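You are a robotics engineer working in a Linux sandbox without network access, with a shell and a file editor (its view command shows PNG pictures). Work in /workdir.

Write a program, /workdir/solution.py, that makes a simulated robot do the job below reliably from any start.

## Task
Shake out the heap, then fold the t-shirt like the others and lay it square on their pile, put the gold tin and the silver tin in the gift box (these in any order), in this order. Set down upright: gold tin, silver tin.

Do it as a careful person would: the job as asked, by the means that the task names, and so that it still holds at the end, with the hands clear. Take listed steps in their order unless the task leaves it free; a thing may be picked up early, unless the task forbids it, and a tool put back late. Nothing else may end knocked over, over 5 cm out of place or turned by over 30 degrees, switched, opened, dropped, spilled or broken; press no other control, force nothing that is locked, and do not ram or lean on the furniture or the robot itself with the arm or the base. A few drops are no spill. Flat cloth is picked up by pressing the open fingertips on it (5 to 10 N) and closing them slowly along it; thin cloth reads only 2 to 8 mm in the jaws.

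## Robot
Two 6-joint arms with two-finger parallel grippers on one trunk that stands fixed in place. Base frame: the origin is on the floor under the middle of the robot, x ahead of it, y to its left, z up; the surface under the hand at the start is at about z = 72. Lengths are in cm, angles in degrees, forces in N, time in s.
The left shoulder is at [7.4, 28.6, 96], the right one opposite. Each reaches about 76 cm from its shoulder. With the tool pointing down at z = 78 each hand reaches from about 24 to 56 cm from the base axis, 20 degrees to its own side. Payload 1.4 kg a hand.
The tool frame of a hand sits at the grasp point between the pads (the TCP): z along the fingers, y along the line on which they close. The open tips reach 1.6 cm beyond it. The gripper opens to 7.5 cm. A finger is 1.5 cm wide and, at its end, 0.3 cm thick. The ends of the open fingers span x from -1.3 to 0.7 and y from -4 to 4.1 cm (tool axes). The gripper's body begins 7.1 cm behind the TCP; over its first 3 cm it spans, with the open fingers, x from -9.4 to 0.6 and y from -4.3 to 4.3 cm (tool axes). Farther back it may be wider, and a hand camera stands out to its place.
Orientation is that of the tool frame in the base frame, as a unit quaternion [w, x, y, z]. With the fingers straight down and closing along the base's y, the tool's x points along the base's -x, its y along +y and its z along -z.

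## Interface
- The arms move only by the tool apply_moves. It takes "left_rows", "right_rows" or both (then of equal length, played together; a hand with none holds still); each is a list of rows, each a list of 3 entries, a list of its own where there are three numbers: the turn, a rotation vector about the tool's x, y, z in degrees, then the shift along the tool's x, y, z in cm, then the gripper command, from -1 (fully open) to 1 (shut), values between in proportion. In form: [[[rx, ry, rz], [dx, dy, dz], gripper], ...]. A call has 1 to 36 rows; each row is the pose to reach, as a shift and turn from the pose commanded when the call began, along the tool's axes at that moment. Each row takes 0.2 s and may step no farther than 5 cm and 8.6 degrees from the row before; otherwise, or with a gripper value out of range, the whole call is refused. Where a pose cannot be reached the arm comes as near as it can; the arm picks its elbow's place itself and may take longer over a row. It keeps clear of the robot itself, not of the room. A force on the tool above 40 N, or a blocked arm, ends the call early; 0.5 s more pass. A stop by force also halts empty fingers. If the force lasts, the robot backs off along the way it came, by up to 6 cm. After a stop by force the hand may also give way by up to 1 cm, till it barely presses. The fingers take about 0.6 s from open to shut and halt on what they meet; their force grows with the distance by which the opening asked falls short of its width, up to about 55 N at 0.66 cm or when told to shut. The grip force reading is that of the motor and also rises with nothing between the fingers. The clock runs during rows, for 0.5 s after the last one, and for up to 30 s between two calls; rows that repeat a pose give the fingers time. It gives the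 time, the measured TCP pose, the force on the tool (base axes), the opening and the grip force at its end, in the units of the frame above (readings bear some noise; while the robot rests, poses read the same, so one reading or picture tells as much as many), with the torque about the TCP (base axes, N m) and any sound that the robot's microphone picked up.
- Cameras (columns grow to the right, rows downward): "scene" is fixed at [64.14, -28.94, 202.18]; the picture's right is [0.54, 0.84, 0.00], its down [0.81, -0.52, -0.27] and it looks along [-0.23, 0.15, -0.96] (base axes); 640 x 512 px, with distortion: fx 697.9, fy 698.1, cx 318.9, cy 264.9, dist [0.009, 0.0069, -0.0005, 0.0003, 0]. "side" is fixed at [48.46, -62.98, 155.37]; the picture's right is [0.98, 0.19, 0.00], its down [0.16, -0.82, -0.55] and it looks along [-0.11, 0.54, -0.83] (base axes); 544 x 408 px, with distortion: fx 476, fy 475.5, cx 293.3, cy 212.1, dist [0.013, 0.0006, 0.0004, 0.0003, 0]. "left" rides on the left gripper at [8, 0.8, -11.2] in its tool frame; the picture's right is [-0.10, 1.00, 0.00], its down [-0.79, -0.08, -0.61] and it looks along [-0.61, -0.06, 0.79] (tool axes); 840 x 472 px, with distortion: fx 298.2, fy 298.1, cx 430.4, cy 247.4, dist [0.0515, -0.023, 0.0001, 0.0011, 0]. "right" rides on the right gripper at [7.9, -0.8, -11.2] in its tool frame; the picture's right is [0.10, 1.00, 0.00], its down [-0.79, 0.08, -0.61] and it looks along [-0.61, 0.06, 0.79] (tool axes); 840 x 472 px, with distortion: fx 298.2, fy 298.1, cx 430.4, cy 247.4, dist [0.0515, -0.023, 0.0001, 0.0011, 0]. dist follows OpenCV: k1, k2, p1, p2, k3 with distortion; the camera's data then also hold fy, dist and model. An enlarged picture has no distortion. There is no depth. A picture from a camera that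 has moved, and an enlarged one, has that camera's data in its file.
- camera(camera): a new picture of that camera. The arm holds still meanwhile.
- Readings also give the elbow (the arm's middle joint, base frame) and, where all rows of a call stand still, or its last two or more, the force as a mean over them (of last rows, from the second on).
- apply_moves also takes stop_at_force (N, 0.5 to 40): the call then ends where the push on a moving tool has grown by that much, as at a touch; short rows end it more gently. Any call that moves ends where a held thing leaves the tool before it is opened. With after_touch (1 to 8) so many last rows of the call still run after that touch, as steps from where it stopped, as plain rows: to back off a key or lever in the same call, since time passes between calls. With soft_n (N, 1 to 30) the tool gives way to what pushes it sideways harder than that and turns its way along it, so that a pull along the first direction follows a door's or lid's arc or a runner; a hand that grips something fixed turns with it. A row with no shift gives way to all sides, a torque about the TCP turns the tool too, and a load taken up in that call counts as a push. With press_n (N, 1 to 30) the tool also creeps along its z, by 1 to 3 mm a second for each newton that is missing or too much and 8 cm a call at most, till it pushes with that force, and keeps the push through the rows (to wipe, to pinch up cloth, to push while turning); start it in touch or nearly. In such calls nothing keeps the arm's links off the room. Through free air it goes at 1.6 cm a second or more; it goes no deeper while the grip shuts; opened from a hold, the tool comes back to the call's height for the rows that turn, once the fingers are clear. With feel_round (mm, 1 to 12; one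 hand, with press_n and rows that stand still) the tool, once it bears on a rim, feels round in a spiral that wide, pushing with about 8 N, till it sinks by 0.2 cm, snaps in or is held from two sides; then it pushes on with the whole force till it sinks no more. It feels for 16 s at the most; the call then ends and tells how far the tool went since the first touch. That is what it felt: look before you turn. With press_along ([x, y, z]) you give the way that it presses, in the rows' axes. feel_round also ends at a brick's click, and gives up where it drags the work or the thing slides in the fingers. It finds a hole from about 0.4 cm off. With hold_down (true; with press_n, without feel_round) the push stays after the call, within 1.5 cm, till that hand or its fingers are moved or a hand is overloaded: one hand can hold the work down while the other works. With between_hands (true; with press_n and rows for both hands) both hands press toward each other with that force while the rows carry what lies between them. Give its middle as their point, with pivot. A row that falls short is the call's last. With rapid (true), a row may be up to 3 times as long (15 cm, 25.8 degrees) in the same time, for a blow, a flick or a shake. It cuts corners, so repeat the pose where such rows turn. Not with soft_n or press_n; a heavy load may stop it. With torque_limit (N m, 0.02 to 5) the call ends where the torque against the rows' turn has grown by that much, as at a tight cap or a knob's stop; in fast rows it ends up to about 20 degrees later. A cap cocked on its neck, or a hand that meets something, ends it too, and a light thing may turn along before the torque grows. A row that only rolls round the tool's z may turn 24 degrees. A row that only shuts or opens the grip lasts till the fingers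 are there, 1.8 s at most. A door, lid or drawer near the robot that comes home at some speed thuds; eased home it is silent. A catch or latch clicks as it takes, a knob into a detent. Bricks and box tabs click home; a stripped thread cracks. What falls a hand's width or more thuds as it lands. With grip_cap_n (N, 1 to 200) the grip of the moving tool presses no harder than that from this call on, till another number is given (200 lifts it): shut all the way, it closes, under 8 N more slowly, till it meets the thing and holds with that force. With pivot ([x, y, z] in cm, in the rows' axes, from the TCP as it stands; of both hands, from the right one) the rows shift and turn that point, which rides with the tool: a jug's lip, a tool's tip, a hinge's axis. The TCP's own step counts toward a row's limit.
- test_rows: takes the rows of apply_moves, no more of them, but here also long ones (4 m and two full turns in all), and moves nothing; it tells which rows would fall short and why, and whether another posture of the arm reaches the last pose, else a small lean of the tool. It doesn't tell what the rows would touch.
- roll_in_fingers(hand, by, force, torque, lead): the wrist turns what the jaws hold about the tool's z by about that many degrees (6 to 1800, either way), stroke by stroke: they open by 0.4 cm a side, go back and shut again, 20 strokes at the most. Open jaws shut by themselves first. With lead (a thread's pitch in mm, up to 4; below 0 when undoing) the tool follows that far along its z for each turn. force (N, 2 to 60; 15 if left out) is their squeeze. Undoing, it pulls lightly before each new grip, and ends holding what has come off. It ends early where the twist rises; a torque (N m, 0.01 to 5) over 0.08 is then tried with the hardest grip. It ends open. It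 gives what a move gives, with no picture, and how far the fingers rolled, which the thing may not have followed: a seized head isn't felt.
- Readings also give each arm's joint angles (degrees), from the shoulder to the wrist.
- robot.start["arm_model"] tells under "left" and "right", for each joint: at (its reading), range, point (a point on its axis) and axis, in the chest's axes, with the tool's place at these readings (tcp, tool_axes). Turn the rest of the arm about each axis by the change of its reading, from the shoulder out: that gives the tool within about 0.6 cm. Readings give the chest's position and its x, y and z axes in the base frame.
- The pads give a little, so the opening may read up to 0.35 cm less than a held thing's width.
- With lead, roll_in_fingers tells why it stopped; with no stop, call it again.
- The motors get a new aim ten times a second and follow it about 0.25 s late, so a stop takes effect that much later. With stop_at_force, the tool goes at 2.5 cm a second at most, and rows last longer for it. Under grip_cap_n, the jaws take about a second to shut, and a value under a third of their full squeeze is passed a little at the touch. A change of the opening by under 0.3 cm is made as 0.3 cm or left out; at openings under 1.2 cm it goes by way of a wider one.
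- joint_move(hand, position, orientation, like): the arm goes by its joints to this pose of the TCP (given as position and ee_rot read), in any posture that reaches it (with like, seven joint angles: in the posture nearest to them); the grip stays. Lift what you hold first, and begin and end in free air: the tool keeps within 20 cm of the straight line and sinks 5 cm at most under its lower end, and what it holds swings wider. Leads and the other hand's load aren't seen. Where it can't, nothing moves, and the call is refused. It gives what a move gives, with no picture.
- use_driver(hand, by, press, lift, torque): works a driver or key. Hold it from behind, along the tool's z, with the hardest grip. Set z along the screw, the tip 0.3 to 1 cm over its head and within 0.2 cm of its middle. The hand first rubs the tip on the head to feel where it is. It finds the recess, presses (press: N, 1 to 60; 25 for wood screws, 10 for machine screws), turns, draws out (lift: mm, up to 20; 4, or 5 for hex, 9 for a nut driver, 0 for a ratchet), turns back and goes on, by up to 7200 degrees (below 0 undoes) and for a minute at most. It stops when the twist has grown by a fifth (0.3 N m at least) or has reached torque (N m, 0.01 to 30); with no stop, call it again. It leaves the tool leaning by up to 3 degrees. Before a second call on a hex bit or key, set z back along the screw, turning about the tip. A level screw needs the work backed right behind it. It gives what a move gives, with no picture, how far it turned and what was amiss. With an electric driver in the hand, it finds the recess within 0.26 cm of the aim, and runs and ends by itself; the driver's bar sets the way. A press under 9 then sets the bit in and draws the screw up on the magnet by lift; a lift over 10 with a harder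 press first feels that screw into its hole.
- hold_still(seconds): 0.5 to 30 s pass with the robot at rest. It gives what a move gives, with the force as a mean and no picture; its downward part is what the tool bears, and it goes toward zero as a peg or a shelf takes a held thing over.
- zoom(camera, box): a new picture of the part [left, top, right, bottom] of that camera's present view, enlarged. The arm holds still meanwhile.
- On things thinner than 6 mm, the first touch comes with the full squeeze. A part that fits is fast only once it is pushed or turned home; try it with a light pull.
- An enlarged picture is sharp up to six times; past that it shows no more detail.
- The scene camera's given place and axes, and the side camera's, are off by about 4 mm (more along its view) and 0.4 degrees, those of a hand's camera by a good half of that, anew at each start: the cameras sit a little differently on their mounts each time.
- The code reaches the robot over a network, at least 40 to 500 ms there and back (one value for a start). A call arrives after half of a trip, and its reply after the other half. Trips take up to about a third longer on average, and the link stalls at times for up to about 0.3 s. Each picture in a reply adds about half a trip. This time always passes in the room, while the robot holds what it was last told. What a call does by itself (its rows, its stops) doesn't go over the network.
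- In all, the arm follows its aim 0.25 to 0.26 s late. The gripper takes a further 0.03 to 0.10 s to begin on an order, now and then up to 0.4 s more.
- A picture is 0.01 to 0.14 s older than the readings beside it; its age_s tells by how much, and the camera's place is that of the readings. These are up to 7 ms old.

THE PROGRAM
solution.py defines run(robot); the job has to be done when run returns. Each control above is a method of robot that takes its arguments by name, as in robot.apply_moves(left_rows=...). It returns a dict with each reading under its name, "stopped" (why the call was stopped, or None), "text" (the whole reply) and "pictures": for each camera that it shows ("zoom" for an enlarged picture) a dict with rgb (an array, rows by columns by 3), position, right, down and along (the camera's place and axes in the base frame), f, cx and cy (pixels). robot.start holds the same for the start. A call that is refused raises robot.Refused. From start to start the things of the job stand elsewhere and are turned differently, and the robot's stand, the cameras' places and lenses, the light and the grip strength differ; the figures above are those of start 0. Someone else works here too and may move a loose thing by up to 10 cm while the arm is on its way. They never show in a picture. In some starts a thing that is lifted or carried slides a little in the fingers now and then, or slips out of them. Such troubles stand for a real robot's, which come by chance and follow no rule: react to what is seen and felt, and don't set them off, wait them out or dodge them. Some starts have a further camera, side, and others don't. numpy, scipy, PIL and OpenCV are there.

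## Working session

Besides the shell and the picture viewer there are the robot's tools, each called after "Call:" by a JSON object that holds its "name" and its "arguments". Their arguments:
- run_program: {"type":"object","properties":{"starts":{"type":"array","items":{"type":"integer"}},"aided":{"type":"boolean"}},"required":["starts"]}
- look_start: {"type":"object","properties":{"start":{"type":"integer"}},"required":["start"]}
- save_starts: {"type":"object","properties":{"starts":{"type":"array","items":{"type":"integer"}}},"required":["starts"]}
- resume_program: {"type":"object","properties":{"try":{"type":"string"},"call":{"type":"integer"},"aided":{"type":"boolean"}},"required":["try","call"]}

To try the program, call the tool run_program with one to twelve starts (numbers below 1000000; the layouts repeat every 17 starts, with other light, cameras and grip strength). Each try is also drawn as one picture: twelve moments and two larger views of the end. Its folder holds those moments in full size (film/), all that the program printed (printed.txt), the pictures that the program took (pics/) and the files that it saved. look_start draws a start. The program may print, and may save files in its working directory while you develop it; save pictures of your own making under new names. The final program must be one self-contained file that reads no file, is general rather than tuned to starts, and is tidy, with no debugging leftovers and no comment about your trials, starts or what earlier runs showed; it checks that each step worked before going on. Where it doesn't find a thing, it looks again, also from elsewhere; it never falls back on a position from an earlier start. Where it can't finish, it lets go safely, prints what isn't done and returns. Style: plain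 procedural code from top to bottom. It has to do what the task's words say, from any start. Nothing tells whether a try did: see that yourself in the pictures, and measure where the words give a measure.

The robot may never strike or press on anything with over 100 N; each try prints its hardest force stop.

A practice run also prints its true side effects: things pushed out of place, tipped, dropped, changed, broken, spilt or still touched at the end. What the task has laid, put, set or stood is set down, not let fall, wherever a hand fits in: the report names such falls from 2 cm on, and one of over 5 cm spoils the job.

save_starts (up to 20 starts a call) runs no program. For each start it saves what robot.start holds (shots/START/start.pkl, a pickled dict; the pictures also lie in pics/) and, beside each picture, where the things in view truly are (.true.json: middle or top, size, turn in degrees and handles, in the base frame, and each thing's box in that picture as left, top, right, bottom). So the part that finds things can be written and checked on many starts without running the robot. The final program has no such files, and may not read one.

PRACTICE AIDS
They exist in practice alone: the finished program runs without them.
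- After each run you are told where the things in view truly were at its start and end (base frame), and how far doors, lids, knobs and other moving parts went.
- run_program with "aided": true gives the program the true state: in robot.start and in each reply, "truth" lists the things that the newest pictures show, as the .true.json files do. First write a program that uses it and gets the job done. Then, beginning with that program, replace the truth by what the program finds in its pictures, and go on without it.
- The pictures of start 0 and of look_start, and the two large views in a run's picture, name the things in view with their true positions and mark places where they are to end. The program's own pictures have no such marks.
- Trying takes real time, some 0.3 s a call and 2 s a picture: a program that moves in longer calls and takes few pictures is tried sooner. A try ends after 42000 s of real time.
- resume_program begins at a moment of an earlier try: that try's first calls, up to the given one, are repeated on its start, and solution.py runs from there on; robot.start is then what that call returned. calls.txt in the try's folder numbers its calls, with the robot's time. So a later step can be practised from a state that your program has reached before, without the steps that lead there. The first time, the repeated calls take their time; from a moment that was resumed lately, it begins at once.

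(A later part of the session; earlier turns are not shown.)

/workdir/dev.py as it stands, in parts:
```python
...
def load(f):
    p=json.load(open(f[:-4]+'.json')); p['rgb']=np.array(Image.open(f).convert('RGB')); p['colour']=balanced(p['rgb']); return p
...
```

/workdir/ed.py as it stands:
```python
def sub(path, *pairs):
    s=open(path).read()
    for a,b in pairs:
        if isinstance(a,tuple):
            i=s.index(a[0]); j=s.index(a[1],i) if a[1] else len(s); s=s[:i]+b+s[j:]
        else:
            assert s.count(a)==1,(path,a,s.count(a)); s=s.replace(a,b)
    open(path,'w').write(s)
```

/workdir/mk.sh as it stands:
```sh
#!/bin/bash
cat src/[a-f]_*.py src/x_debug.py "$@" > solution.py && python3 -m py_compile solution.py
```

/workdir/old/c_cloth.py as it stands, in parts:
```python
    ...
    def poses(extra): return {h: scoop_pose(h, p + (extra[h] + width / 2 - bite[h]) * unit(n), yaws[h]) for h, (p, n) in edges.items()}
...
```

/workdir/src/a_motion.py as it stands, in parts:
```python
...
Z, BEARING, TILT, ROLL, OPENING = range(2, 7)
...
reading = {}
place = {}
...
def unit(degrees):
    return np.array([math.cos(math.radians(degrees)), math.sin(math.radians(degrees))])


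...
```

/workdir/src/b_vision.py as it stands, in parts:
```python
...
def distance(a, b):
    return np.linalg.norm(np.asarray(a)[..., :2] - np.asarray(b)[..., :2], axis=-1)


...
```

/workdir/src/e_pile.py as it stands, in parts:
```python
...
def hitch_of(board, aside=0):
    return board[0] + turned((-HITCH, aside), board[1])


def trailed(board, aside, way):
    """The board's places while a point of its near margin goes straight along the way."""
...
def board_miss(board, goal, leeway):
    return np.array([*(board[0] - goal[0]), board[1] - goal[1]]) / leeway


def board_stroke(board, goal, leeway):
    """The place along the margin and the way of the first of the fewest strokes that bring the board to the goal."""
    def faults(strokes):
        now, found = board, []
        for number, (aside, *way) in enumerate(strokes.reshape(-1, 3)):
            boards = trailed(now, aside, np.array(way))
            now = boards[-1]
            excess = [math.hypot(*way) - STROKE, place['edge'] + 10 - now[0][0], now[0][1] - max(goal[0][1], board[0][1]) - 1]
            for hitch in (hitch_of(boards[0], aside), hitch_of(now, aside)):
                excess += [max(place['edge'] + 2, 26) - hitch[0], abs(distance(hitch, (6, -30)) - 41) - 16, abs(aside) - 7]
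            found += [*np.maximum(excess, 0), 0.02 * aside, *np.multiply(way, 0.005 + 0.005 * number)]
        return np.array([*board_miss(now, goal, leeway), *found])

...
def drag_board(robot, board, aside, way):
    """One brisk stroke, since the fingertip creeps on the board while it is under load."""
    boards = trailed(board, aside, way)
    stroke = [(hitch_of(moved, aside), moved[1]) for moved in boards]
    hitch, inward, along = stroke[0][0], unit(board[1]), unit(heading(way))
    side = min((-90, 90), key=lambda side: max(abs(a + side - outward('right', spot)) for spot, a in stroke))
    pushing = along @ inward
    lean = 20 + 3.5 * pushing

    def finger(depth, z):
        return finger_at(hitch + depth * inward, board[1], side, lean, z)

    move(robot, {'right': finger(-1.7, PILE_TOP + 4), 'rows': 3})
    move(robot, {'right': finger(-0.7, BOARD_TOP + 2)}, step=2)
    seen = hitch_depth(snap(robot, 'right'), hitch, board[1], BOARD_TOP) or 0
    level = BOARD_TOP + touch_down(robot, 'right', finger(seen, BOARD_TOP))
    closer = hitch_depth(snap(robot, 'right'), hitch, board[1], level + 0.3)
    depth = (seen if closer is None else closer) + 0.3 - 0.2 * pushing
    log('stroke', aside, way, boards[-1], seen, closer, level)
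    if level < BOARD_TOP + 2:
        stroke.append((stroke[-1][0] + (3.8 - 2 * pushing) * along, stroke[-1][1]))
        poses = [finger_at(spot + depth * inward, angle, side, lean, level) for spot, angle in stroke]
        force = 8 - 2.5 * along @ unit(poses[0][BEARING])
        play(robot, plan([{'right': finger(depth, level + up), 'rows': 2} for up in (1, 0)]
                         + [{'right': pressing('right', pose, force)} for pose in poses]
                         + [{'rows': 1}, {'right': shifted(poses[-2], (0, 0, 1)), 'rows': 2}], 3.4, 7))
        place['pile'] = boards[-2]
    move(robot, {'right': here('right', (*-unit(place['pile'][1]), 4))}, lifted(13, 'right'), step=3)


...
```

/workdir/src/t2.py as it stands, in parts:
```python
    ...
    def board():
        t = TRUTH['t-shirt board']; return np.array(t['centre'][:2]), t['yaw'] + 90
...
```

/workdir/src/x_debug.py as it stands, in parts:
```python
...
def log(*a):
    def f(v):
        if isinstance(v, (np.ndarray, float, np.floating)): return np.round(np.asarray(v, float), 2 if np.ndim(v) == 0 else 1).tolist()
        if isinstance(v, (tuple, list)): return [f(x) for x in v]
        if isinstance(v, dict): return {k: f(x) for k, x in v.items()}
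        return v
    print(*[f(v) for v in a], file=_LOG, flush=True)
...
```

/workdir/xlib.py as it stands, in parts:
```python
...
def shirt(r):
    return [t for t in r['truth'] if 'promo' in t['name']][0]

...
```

```bash
cd /workdir && grep -E '^(board|stroke)|TEXT|ONPILE' runs/069_start157/log.txt | cut -c1-130; grep -E 'edge|survey' runs/069_start157/log.txt | head -5 | cut -c1-200; sed -n 324,370p runs/069_start157/log.txt | cut -c1-140 | tail -18; ls runs/069_start157/pics | tail -60 | tr '\n' ' '; grep -c "drag_board" runs/067_start*/log.txt; grep -B1 -h -E "robot's body|passed its limit" runs/0{58,59,67}_start*/log.txt | grep -E '^[0-9]' | cut -c1-120
```

```text
    TEXT  right hand out of reach, approached as far as the arm can: row 8 (row 8: joint 4 at its end (1 is at the shoulder); shor
board [[47.5, -78.5], 15.5] [[47.0, -79.2], 12.0] 8.05
stroke 2.01 [-3.0, 12.6] [[43.6, -70.7], -5.14] 0.75 0.5 72.49
board [[44.6, -72.9], -1.01] [[44.8, -70.2], -8.51] 7.75
stroke -1.25 [-1.9, 12.9] [[42.0, -61.4], -25.38] 0 0.0 72.14
board [[42.8, -63.6], -21.33] [[42.5, -61.5], -27.33] 7.38
stroke -3.35 [0.0, 12.9] [[40.9, -52.5], -44.24] 0.62 0.75 72.02
board [[41.4, -54.8], -40.2] [[42.0, -51.2], -45.2] 6.72
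stroke -5.85 [2.3, 10.3] [[42.4, -44.4], -60.24] 0.38 0.88 71.56
board [[42.3, -46.2], -56.59] [[42.5, -44.5], -61.09] 8.32
stroke -6.2 [2.0, 10.0] [[42.1, -37.0], -74.13] 0.69 0.94 71.87
board [[42.2, -39.0], -71.04] [[42.2, -37.5], -74.54] 8.51
ONPILE [0.4, -0.1] -4.57 out 1.06 [-0.5, 0.2, -2.0, 0.0] crease 0.0 0.03
board [[42.2, -37.5], -74.54] [[42.2, -37.5], -74.54] 10.6
stroke -6.68 [-2.7, -12.7] [[42.5, -46.8], -57.64] 0.62 0.62 72.14
    TEXT  right hand out of reach, approached as far as the arm can: row 9 (row 9: the arm would meet the robot's body; short by 3
    TEXT  right hand out of reach, approached as far as the arm can: row 1 (row 1: the arm would meet the robot's body; short by 1
board [[42.5, -44.6], -62.13] [[42.0, -42.8], -61.63] 10.63
stroke -5.27 [-1.3, -13.0] [[43.0, -52.1], -45.03] 0.75 1.0 71.91
board [[42.8, -49.9], -49.42] [[42.5, -52.8], -43.92] 9.01
stroke -4.44 [0.1, -13.0] [[43.9, -61.6], -26.43] 1.0 1.38 71.71
    TEXT stopped in row 8 (right hand): the force on the tool passed its limit at 43 N (the readings are from after the stopped in
board [[43.6, -59.4], -30.97] [[43.8, -52.5], -43.47] 11.03
board [[43.8, -52.5], -43.47] [[43.0, -52.8], -43.97] 6.99
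stroke -4.42 [-0.1, -13.0] [[44.2, -61.6], -26.41] 0.62 1.25 71.6
    TEXT stopped in row 8 (right hand): the force on the tool passed its limit at 42 N (the readings are from after the stopped in
board [[44.0, -59.4], -30.96] [[44.2, -52.5], -42.96] 10.58
board [[44.2, -52.5], -42.96] [[43.5, -52.8], -42.96] 7.25
stroke -4.08 [-0.3, -13.0] [[44.5, -61.6], -25.49] 0.62 1.12 71.64
board [[44.4, -59.5], -30.01] [[46.2, -61.5], -30.51] 5.36
stroke -3.43 [-0.2, -13.1] [[46.7, -70.1], -12.47] 1.0 1.25 71.93
board [[46.7, -68.0], -17.05] [[48.8, -70.5], -14.55] 7.3
stroke 4.95 [-9.9, -8.4] [[40.7, -74.9], 2.83] 0.5 0.5 72.08
board [[42.9, -73.8], -1.3] [[41.2, -76.0], 3.7] 8.25
stroke 1.65 [5.7, -4.9] [[47.0, -79.3], 10.34] 0.25 0.12 72.33
board [[45.6, -78.5], 8.59] [[47.0, -79.2], 15.59] 8.41
    TEXT  left hand out of reach, approached as far as the arm can: row 3 (row 3: joint 4 at its end (1 is at the shoulder); short
    TEXT  left hand out of reach, approached as far as the arm can: row 19 (row 19: joint 4 at its end (1 is at the shoulder); sho
1 park<survey t=3/2 l 26.0,42.0,100.0,31,6,0 e0.0,-0.1,-0.2 1° F-2,-0,-1 w7.49 | r 22.0,-54.0,100.0,-56,8,0 e-0.1,0.4,-0.1 1° F-1,2,-1 w7.49
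2 locate_tray<survey scene [[55, -44, 72], [50, -48, 72], [38, -45, 72], [46, -42, 72]] neck [47.3, -44.0, 79.7] open 0.17
3 survey<attempt scene [[55, -44, 72], [50, -48, 72], [38, -45, 72], [46, -42, 72]] neck [47.3, -44.0, 79.7] open 0.17
4 look_at<survey t=6/6 l 31.8,26.6,108.0,-8,26,0 e-0.2,0.1,-0.2 2° F-0,0,-1 w7.49
5 look_at<survey left
277 slide_board<put_board_back right
board [[44.0, -59.4], -30.96] [[44.2, -52.5], -42.96] 10.58
278 slide_board<put_board_back t=483/4532 r 30.5,-41.4,88.0,-25,0,0 e0.3,-0.4,-0.1 2° F1,-2,-0 w7.49
279 slide_board<put_board_back right
board [[44.2, -52.5], -42.96] [[43.5, -52.8], -42.96] 7.25
280 drag_board<slide_board t=486/4536 r 28.9,-44.8,84.6,-33,23,-100 e-0.2,0.2,-0.3 2° F1,-0,-0 w0.00
281 drag_board<slide_board t=488/4537 r 29.6,-45.5,76.4,-33,23,-100 e0.2,-0.3,0.4 2° F-0,-0,0 w0.00
282 drag_board<slide_board right
283 touch_down<drag_board t=490/4539 r 30.6,-46.4,74.0,-34,23,-99 e-0.6,0.3,-0.2 2° F-1,1,1 w0.00
284 touch_down<drag_board t=491/4540 r 30.6,-46.4,73.4,-34,23,-99 e-0.6,0.3,0.0 2° F-6,3,10 w0.00
285 drag_board<slide_board right
stroke -4.08 [-0.3, -13.0] [[44.5, -61.6], -25.49] 0.62 1.12 71.64
286 drag_board<slide_board t=494/4560 r 30.8,-59.7,74.4,-50,25,-65 e-0.5,0.3,-0.2 1° F1,-1,-0 w0.00
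287 drag_board<slide_board t=496/4561 r 30.3,-59.4,87.2,-50,25,-65 e0.2,0.4,-0.3 1° F-0,-1,0 w0.00
288 slide_board<put_board_back t=499/4562 r 29.4,-50.0,88.0,-40,0,0 e0.1,-0.3,0.4 2° F-2,0,-1 w7.49
289 slide_board<put_board_back right
board [[44.4, -59.5], -30.01] [[46.2, -61.5], -30.51] 5.36
290 drag_board<slide_board t=502/4565 r 30.7,-56.1,84.6,-47,23,-74 e0.1,-0.1,-0.1 2° F1,-2,0 w0.00
271_right.json 271_right.png 276_right.json 276_right.png 279_right.json 279_right.png 282_right.json 282_right.png 287_right.json 287_right.png 290_right.json 290_right.png 293_right.json 293_right.png 298_right.json 298_right.png 300_right.json 300_right.png 303_right.json 303_right.png 306_right.json 306_right.png 310_right.json 310_right.png 312_right.json 312_right.png 315_right.json 315_right.png 319_right.json 319_right.png 323_right.json 323_right.png 326_right.json 326_right.png 329_right.json 329_right.png 333_right.json 333_right.png 337_right.json 337_right.png 340_right.json 340_right.png 344_right.json 344_right.png 347_right.json 347_right.png 350_right.json 350_right.png 354_right.json 354_right.png 358_left.json 358_left.png 360_left.json 360_left.png 373_scene.json 373_scene.png 374_scene.json 374_scene.png 377_right.json 377_right.png runs/067_start136/log.txt:72
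runs/067_start138/log.txt:52
runs/067_start140/log.txt:0
runs/067_start141/log.txt:0
runs/067_start143/log.txt:0
runs/067_start145/log.txt:72
runs/067_start147/log.txt:84
runs/067_start148/log.txt:68
runs/067_start149/log.txt:59
runs/067_start151/log.txt:65
14 slide_tray<clear_table t=20/28 l 18.1,6.4,81.7,2,-16,-90 e2.9,-0.4,1.8 6° F0,0,0 w7.50
23 slide_tray<clear_table t=35/43 l 18.1,6.3,81.7,2,-16,-90 e3.0,-0.3,1.9 6° F1,-0,0 w7.50
32 slide_tray<clear_table t=50/58 l 18.1,6.3,81.7,2,-16,-90 e2.9,-0.4,1.9 6° F0,-1,-0 w7.50
41 slide_tray<clear_table t=65/73 l 18.1,6.6,81.7,2,-16,-90 e2.9,-0.4,1.8 6° F1,-1,-1 w7.50
50 slide_tray<clear_table t=80/89 l 18.1,6.3,81.7,2,-16,-90 e3.0,-0.3,2.3 6° F1,-1,-1 w7.50
59 slide_tray<clear_table t=94/104 l 18.1,6.3,81.7,2,-16,-90 e2.9,-0.3,1.8 6° F0,-0,-2 w7.50
68 slide_tray<clear_table t=109/119 l 18.2,6.2,81.7,2,-16,-90 e2.9,-0.4,2.3 6° F1,-1,-0 w7.50
222 drag_board<slide_board t=422/6605 r 30.2,-35.2,74.8,-47,24,75 e0.9,-1.6,-1.1 4° F1,5,9 w0.00
223 drag_board<slide_board t=423/6612 r 31.1,-36.8,86.7,-47,24,75 e-0.0,-0.1,-13.0 4° F2,4,5 w0.00
35 slide_tray<clear_table t=62/69 l 19.8,33.0,81.7,-9,-16,-90 e-0.4,-0.0,5.0 2° F1,0,0 w7.24
38 drag_tray<slide_tray t=65/73 l 19.3,34.6,76.7,-9,-16,-90 e0.5,-0.1,5.6 2° F1,1,-0 w3.01
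40 drag_tray<slide_tray t=68/75 l 19.3,34.6,74.7,-9,-16,-90 e1.0,0.1,1.6 2° F0,-0,1 w3.01
45 slide_tray<clear_table t=80/85 l 21.1,31.8,81.7,0,-15,-90 e-0.4,0.4,4.9 2° F0,0,-0 w7.50
48 slide_tray<clear_table t=82/88 l 19.7,34.5,81.7,-9,-16,-90 e0.3,-0.1,4.9 1° F0,0,-1 w7.50
51 drag_tray<slide_tray t=85/92 l 19.2,34.6,76.7,-9,-16,-90 e1.8,-0.0,7.6 5° F1,-0,0 w4.51
53 drag_tray<slide_tray t=89/94 l 19.2,34.6,74.7,-9,-16,-90 e1.1,0.1,1.7 2° F0,-0,0 w2.99
58 slide_tray<clear_table t=100/104 l 21.1,31.8,81.7,0,-15,-90 e-0.4,0.4,4.9 2° F0,-1,1 w7.50
61 slide_tray<clear_table t=103/108 l 19.7,34.6,81.7,-9,-16,-90 e0.5,-0.2,5.0 1° F1,0,0 w7.50
64 drag_tray<slide_tray t=106/111 l 19.7,35.1,76.7,-9,-16,-90 e0.6,-0.1,5.6 2° F1,-1,-0 w3.04
66 drag_tray<slide_tray t=109/114 l 19.7,35.1,74.7,-9,-16,-90 e0.7,0.2,0.6 1° F-0,0,0 w3.04
73 slide_tray<clear_table t=122/126 l 17.5,34.0,81.7,-9,-16,-90 e3.6,-1.9,0.8 9° F1,-1,1 w7.24
76 drag_tray<slide_tray t=125/130 l 20.0,33.8,76.7,-9,-16,-90 e0.1,-0.3,4.7 1° F1,-0,0 w2.99
85 slide_tray<clear_table t=144/146 l 17.6,34.1,81.7,-9,-16,-90 e3.4,-1.9,0.6 8° F-0,-0,-0 w7.50
88 drag_tray<slide_tray t=147/150 l 20.0,34.4,76.7,-9,-16,-90 e0.2,-0.2,4.4 1° F0,-1,0 w3.03
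92 let_go<drag_tray t=154/156 l 20.2,34.8,84.9,-9,-16,-90 e-0.4,-0.0,-6.5 0° F-0,-1,-1 w2.99
98 slide_tray<clear_table t=166/167 l 17.8,34.1,81.7,-9,-16,-90 e3.2,-1.9,1.3 8° F1,1,-1 w7.46
101 drag_tray<slide_tray t=169/170 l 19.9,34.2,76.7,-9,-16,-90 e0.4,-0.4,4.7 1° F1,-1,-0 w2.99
103 drag_tray<slide_tray t=173/173 l 19.9,34.2,74.7,-9,-16,-90 e0.6,0.1,-0.1 0° F-0,-1,1 w2.99
178 drag_board<slide_board t=321/4627 r 29.0,-21.2,75.7,-34,18,76 e1.4,0.2,-1.1 6° F3,-1,7 w0.00
179 drag_board<slide_board t=321/4652 r 30.4,-21.0,87.6,-34,18,76 e-2.8,-0.6,-13.2 0° F1,-0,-1 w0.00
280 drag_board<slide_board t=560/9357 r 30.0,-36.1,75.5,-44,24,75 e0.8,-1.0,-0.8 4° F0,4,9 w0.00
281 drag_board<slide_board t=561/9359 r 30.7,-37.1,87.7,-44,24,75 e-0.0,-0.1,-13.0 4° F3,2,4 w0.00
267 drag_board<slide_board t=591/7168 r 30.8,-60.3,74.9,-51,26,-59 e-2.6,12.6,-0.7 25° F-1,2,5 w0.00
96 pinch<take_tip t=180/2161 r 35.3,-58.6,76.4,-49,0,0 e-0.9,-2.0,3.8 6° F-1,-1,5 w4.00
102 pinch<take_tip t=186/2181 r 35.6,-56.0,76.4,-46,0,0 e-0.8,-2.5,3.9 8° F-0,-1,7 w4.03
108 pinch<take_tip t=193/2198 r 35.9,-54.7,76.4,-42,0,0 e-0.7,-1.9,3.8 6° F-0,-1,7 w4.02
116 pinch<take_tip t=202/2222 r 33.1,-59.3,76.4,-50,0,0 e1.5,-2.5,3.7 13° F-1,-1,7 w4.03
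122 pinch<take_tip t=209/2241 r 34.1,-58.2,76.4,-47,0,0 e-0.1,-1.3,3.7 6° F-0,0,5 w4.00
128 pinch<take_tip t=216/2261 r 36.3,-55.2,76.4,-43,0,0 e-1.1,-1.6,3.7 5° F0,-1,8 w4.02
136 pinch<take_tip t=225/2284 r 33.7,-59.6,76.4,-50,0,0 e0.9,-2.2,3.7 10° F1,-1,6 w4.02
142 pinch<take_tip t=231/2301 r 34.0,-57.7,76.4,-47,0,0 e0.1,-1.6,3.7 6° F-0,-1,7 w4.00
148 pinch<take_tip t=238/2321 r 36.1,-55.2,76.4,-43,0,0 e-1.1,-1.7,3.8 6° F0,-1,6 w4.00
156 pinch<take_tip t=248/2344 r 34.0,-60.9,76.4,-51,0,0 e0.6,-3.1,4.0 14° F-0,0,8 w4.02
162 pinch<take_tip t=254/2364 r 33.7,-58.6,76.4,-49,0,0 e0.9,-2.0,3.6 10° F-2,-0,9 w4.00
168 pinch<take_tip t=261/2386 r 35.8,-55.4,76.4,-45,0,0 e-1.1,-2.3,3.9 8° F-0,-1,6 w3.99
176 pinch<take_tip t=270/2407 r 34.2,-61.1,76.4,-51,0,0 e0.6,-2.6,3.8 11° F0,-2,6 w4.03
182 pinch<take_tip t=278/2428 r 33.8,-58.0,76.4,-49,0,0 e0.8,-3.0,3.9 12° F1,-0,7 w3.98
188 pinch<take_tip t=284/2447 r 35.3,-55.6,76.4,-45,0,0 e-0.0,-2.5,3.9 9° F0,-1,5 w3.99
371 drag_board<slide_board t=654/9213 r 27.7,-45.4,75.4,-35,23,79 e4.0,7.0,-0.8 10° F1,5,9 w0.00
372 drag_board<slide_board t=655/9224 r 31.7,-38.4,87.6,-26,25,61 e-0.2,-0.2,-13.0 0° F2,1,2 w0.00
381 drag_board<slide_board t=668/9290 r 25.4,-50.2,75.5,-46,22,95 e5.1,11.4,-1.0 18° F0,6,18 w0.00
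382 drag_board<slide_board t=669/9292 r 30.5,-38.9,87.5,-31,23,63 e0.0,-0.0,-13.0 0° F-2,6,18 w0.00
256 drag_board<slide_board t=460/6243 r 30.2,-39.8,74.8,-36,25,69 e1.4,0.6,-0.9 3° F1,3,7 w0.00
257 drag_board<slide_board t=461/6252 r 31.6,-39.2,86.9,-36,25,69 e-0.2,-0.1,-13.0 3° F1,1,4 w0.00
```

```bash
cd /workdir && ls runs/069_start157/pics | grep png | awk -F_ '$1>235 && $1<290' | tr '\n' ' '; python3 - <<'EOF'
import cv2,numpy as np,glob,pickle
ims=[]
for n in (256,259,262,268,271,282):
    f=glob.glob('/workdir/runs/069_start157/pics/%03d_*.png'%n)
    if f:
        im=cv2.imread(f[0]); cv2.putText(im,str(n),(10,30),0,1,(0,0,255),2); ims.append(cv2.resize(im,(840,472)))
while len(ims)%2: ims.append(ims[0]*0)
cv2.imwrite('/workdir/tmp/m.png',np.vstack([np.hstack(ims[i:i+2]) for i in range(0,len(ims),2)]))
d=pickle.load(open(sorted(glob.glob('/workdir/runs/069_start157/d_*.pkl'))[-1],'rb')); print(d['place']['edge'])
EOF
```

```text
242_scene.png 243_scene.png 244_zoom.png 249_scene.png 250_zoom.png 255_scene.png 256_zoom.png 262_scene.png 263_zoom.png 265_right.png 268_right.png 271_right.png 276_right.png 279_right.png 282_right.png 287_right.png 23.25
```

View /workdir/tmp/m.png

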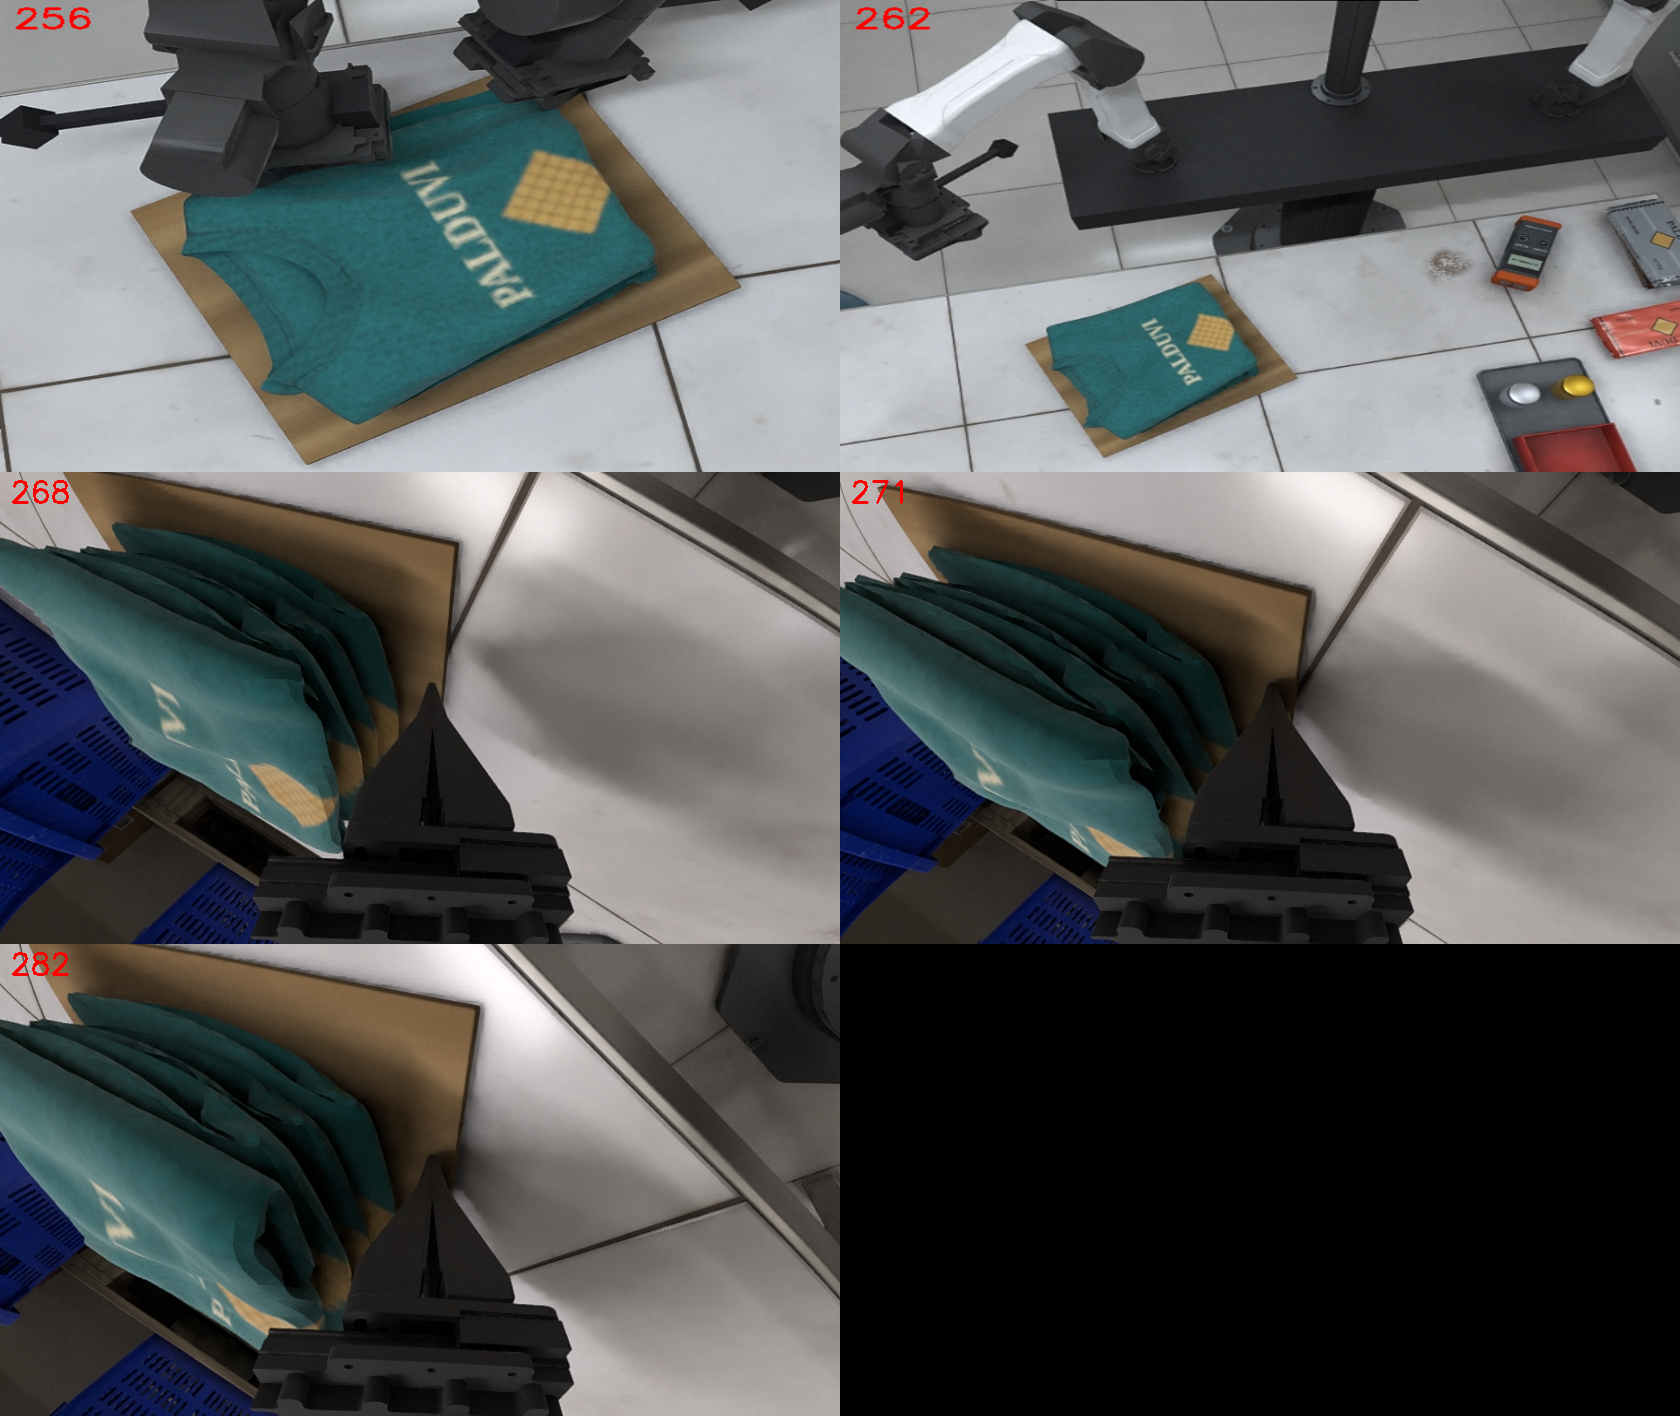

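```bash
cd /workdir && cat > tmp/st.py <<'EOF'
import glob,re,numpy as np,math
rows=[]
for f in sorted(glob.glob('/workdir/runs/06[79]_start*/log.txt')+glob.glob('/workdir/runs/07*_start*/log.txt')):
    L=open(f).read().split('\n')
    for i,l in enumerate(L):
        if l.startswith('stroke') and i+6<len(L):
            n=[float(x) for x in re.findall(r'-?\d+\.?\d*',l)]
            t=[x for x in L[:i] if 'touch_down' in x][-1]
            m=re.search(r' r (\S+) e(\S+) \S+ F(\S+)',t); p=[float(x) for x in m.group(1).split(',')]; F=[float(x) for x in m.group(3).split(',')]
            b0=[float(x) for x in re.findall(r'-?\d+\.?\d*',[x for x in L[:i] if x.startswith('board')][-1])][3:6]
            nx=[x for x in L[i:] if x.startswith('board')]
            if not nx: continue
            b1=[float(x) for x in re.findall(r'-?\d+\.?\d*',nx[0])][3:6]
            plan=np.hypot(n[3]-b0[0],n[4]-b0[1]); got=np.hypot(b1[0]-b0[0],b1[1]-b0[1])
            d=np.hypot(p[0]-6,p[1]+30); out=(np.array([p[0]-6,p[1]+30])/d)@np.array(n[1:3])/np.hypot(*n[1:3])
            rows.append((round(d,1),p[0],p[1],p[5],round(out,2),F[2],n[-1],round(got/plan,2),L[i+2][9:40] if 'TEXT' in L[i+2] else '',f.split('/')[3]))
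for r in sorted(rows):
    if r[0]<33: print(*r)
R=np.array([r[:8] for r in rows]); 
for a,b in((20,29),(29,33),(33,40),(40,60)):
    m=(R[:,0]>=a)&(R[:,0]<b); print(a,b,m.sum(),R[m][:,5:8].mean(0).round(2),R[m][:,5:8].std(0).round(2))
EOF
python3 tmp/st.py
```

```text
23.6 29.3 -33.6 80.0 -0.15 19.0 72.86 1.12  069_start158
24.6 30.6 -31.3 76.0 -0.02 5.0 72.4 1.12  067_start138
24.7 29.4 -37.8 75.0 -0.01 10.0 71.93 0.98  069_start156
24.8 30.7 -27.4 75.0 -0.19 14.0 72.22 1.08  069_start159
24.9 30.7 -33.3 74.0 0.03 6.0 71.91 1.07  069_start157
25.0 30.5 -34.9 74.0 -0.18 15.0 72.09 1.24  069_start159
25.1 30.4 -35.7 74.0 -0.03 9.0 71.87 0.93  069_start157
25.7 31.4 -33.8 71.0 -0.24 10.0 71.91 0.31  right hand out of reach, appro 069_start156
25.9 29.5 -41.0 -105.0 0.42 12.0 71.76 0.92  069_start159
25.9 31.4 -35.3 70.0 -0.04 6.0 71.85 1.03  069_start167
25.9 31.4 -35.0 71.0 0.21 10.0 72.09 0.9  067_start149
26.0 30.5 -38.7 70.0 -0.14 8.0 71.77 0.88  069_start167
26.1 30.3 -39.4 70.0 -0.31 16.0 72.03 0.38  069_start159
26.1 30.7 -38.5 69.0 -0.09 14.0 72.71 0.05  right hand out of reach, appro 067_start145
26.1 31.2 -36.7 69.0 -0.12 8.0 71.91 1.18  069_start156
26.2 31.9 -26.0 70.0 -0.35 6.0 72.14 0.57  right hand out of reach, appro 069_start157
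26.3 32.3 -29.4 69.0 0.4 4.0 71.82 0.82  069_start154
26.6 32.0 -35.4 68.0 -0.17 7.0 72.45 1.0  067_start151
26.7 32.5 -33.3 67.0 -0.26 12.0 72.65 0.45  right hand out of reach, appro 067_start145
26.7 32.5 -33.2 67.0 -0.14 4.0 71.79 1.2  069_start154
26.9 29.3 -43.4 71.0 -0.38 14.0 71.64 0.29  069_start167
27.0 28.0 -45.6 80.0 -0.39 12.0 71.56 0.99  069_start157
27.0 31.8 -37.9 65.0 0.2 4.0 72.22 1.12  067_start149
27.0 32.8 -32.9 66.0 -0.13 5.0 72.45 1.17  067_start138
27.1 30.4 -41.8 73.0 -0.21 10.0 71.91 1.0  069_start154
27.1 32.0 -37.7 65.0 -0.16 14.0 72.77 1.01  067_start145
27.3 32.0 -21.6 65.0 -0.39 5.0 72.55 1.04  067_start151
27.3 32.9 -34.7 64.0 0.03 8.0 72.53 1.12  067_start151
27.3 33.1 -26.4 65.0 -0.32 10.0 72.7 1.07  067_start136
27.4 31.4 -19.6 65.0 -0.45 12.0 72.47 1.13  067_start138
27.4 33.2 -26.7 65.0 -0.35 9.0 72.09 0.91  right hand out of reach, appro 067_start149
27.5 32.9 -24.3 65.0 -0.44 8.0 72.13 0.9  right hand out of reach, appro 069_start167
27.6 32.6 -37.5 64.0 -0.17 8.0 72.67 1.03  067_start145
27.9 32.3 -39.2 62.0 0.19 14.0 72.78 1.08  067_start136
28.5 30.9 -43.8 93.0 -0.62 17.0 73.1 1.18  069_start158
28.5 32.8 -20.2 61.0 -0.5 9.0 71.83 1.04  069_start154
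28.6 33.5 -37.8 60.0 -0.04 10.0 72.65 0.97  067_start136
28.7 34.7 -30.0 59.0 -0.29 11.0 72.3 1.02  067_start148
28.9 27.2 -49.6 -90.0 0.54 9.0 72.8 1.07  067_start145
29.0 28.3 -48.5 -88.0 0.77 10.0 72.21 0.03 stopped in row 10 (right hand): 067_start138
29.0 29.1 -47.6 -89.0 0.71 5.0 72.25 0.81  067_start138
29.0 29.7 -46.7 -99.0 0.58 11.0 71.71 0.15 stopped in row 8 (right hand):  069_start157
29.0 29.9 -46.4 -99.0 0.56 10.0 71.6 0.14 stopped in row 8 (right hand):  069_start157
29.1 33.4 -20.1 58.0 -0.55 4.0 72.03 1.05  069_start156
29.3 30.0 -46.8 -98.0 0.38 4.0 71.75 0.97  069_start167
29.3 30.5 -46.1 73.0 -0.58 4.0 72.26 0.83  067_start149
29.5 31.0 -45.6 83.0 -0.57 6.0 72.35 1.19  067_start138
29.5 32.7 -42.5 62.0 0.34 5.0 72.27 1.03  067_start148
29.6 30.6 -46.4 -99.0 0.54 10.0 71.64 1.03  069_start157
29.8 35.6 -26.3 55.0 0.65 5.0 72.0 0.71  069_start167
30.1 27.3 -51.3 -89.0 0.68 11.0 72.59 1.1  069_start156
30.1 30.5 -47.4 -97.0 0.29 14.0 72.51 1.03  069_start154
30.2 35.6 -24.2 53.0 0.78 6.0 72.04 0.55  069_start156
30.5 35.8 -23.4 52.0 0.69 6.0 72.67 0.73  067_start145
30.7 36.4 -25.6 50.0 -0.23 6.0 72.47 1.08  067_start147
30.8 35.4 -20.8 51.0 -0.59 4.0 72.77 1.05  067_start145
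30.8 35.8 -37.6 58.0 -0.27 6.0 72.29 1.04  067_start147
31.1 31.0 -48.5 -95.0 0.59 6.0 72.35 0.96  067_start151
31.4 28.1 -52.3 102.0 -0.63 8.0 72.12 1.12  069_start156
31.5 31.5 -48.5 78.0 -0.64 9.0 72.69 0.68  067_start136
31.7 35.3 -42.2 54.0 -0.17 14.0 72.24 0.94  067_start148
31.8 33.1 -46.7 81.0 -0.47 11.0 72.47 0.99  067_start151
31.8 36.8 -38.0 58.0 0.14 4.0 72.38 1.19  067_start147
32.7 30.1 -52.1 -91.0 0.68 9.0 72.34 0.91  067_start136
32.8 32.9 -48.8 -83.0 0.45 5.0 71.89 0.98  069_start159
20 29 39 [ 9.85 72.24  0.93] [3.76 0.4  0.28]
29 33 26 [ 7.42 72.23  0.86] [3.07 0.32 0.31]
33 40 24 [ 7.75 72.46  1.02] [2.49 0.42 0.18]
40 60 34 [ 4.65 72.61  1.08] [1.75 0.4  0.12]
```

```bash
cd /workdir && cat > tmp/pl.py <<'EOF'
exec(open('/workdir/dev.py').read())
import re
rng=np.random.default_rng(0)
res=[]
for f in sorted(glob.glob('/workdir/runs/06[79]_start*/d_*board.pkl')):
    d=pickle.load(open(f,'rb'))['place']
    if 'pile home' not in d or f.split('/')[3] in [r[0] for r in res]: continue
    place.update(d); home=d['pile home']; out=[f.split('/')[3]]; mind=99
    b=home
    for goal,lee in (((np.array([max(place['edge']+12,42),np.clip(place['limit']-18.5,-5.5,2)-31.3]),-75),(6,2.2,20)),(home,(2.8,2.8,18))):
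        for n in range(20):
            *off,a=board_miss(b,goal,lee)
            if max(math.hypot(*off),abs(a))<1: break
            aside,way=board_stroke(b,goal,lee)
            bs=trailed(b,aside,way*rng.uniform(.85,1.15)); mind=min(mind,*[distance(hitch_of(x,aside),(6,-30)) for x in bs])
            b=(bs[-1][0]+rng.normal(0,.5,2),bs[-1][1]+rng.normal(0,2))
        out+=[n,b[0].round().tolist(),round(b[1])]
    res.append(out); print(out,round(mind,1))
EOF
python3 tmp/pl.py; python3 - <<'EOF'
from ed import sub
sub('/workdir/src/e_pile.py',
("abs(distance(hitch, (6, -30)) - 41) - 16, abs(aside) - 7]","abs(distance(hitch, (6, -30)) - 42.5) - 14.5, abs(aside) - 7]"),
("for hitch in (hitch_of(boards[0], aside), hitch_of(now, aside)):","for hitch in (hitch_of(moved, aside) for moved in boards[::2]):"),
("force = 8 - 2.5 * along @ unit(poses[0][BEARING])","force = 8 - 2.5 * along @ unit(poses[0][BEARING]) - np.interp(reading['right_ft_force'][2], (6, 12), (0, 3))"))
EOF
./mk.sh; echo; python3 tmp/pl.py
python3 - <<'EOF'
import cv2,numpy as np,glob,re
ims=[]
for s in (160,161):
    n=0
    for l in open(f'/workdir/runs/069_start{s}/log.txt'):
        if re.match(r'\d+ ',l): n=int(l.split()[0])
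        if l.startswith(('HALF','TROUBLE the folded')) or re.match(r'hem \d',l):
            fs=[x for x in sorted(glob.glob(f'/workdir/runs/069_start{s}/v_*shirt.png')) if int(x.split('v_')[-1][:3])<=n]
            f=fs[-2] if l.startswith('hem') else fs[-1]
            im=cv2.resize(cv2.imread(f)[60:310,70:370],None,fx=1.4,fy=1.4); cv2.putText(im,f'{s}:{n} '+l[:10],(5,20),0,.6,(0,0,255),2); ims.append(im); print(s,n,l.strip())
while len(ims)%4: ims.append(ims[0]*0)
cv2.imwrite('/workdir/tmp/m.png',np.vstack([np.hstack(ims[i:i+4]) for i in range(0,len(ims),4)]))
EOF
```

```text
160 130 hem 23.99 5.39
160 136 HALF [39.5, -13.8] 180.76 34.79 [24.87, 23.5, 21.88]
160 148 HALF [57.3, -11.0] 20.9 35.52 [22.25, 23.38, 24.38]
160 167 TROUBLE the folded shirt is not smooth
161 84 hem 21.66 0.72
161 90 HALF [33.7, -14.3] 176.85 23.82 [21.25, 22.25, 21.88]
161 160 hem 22.54 2.48
161 166 HALF [36.6, -15.8] 180.19 34.32 [21.88, 22.38, 23.37]
161 178 HALF [57.3, -10.6] 17.56 35.3 [22.25, 23.25, 21.62]
161 197 TROUBLE the folded shirt is not smooth
```

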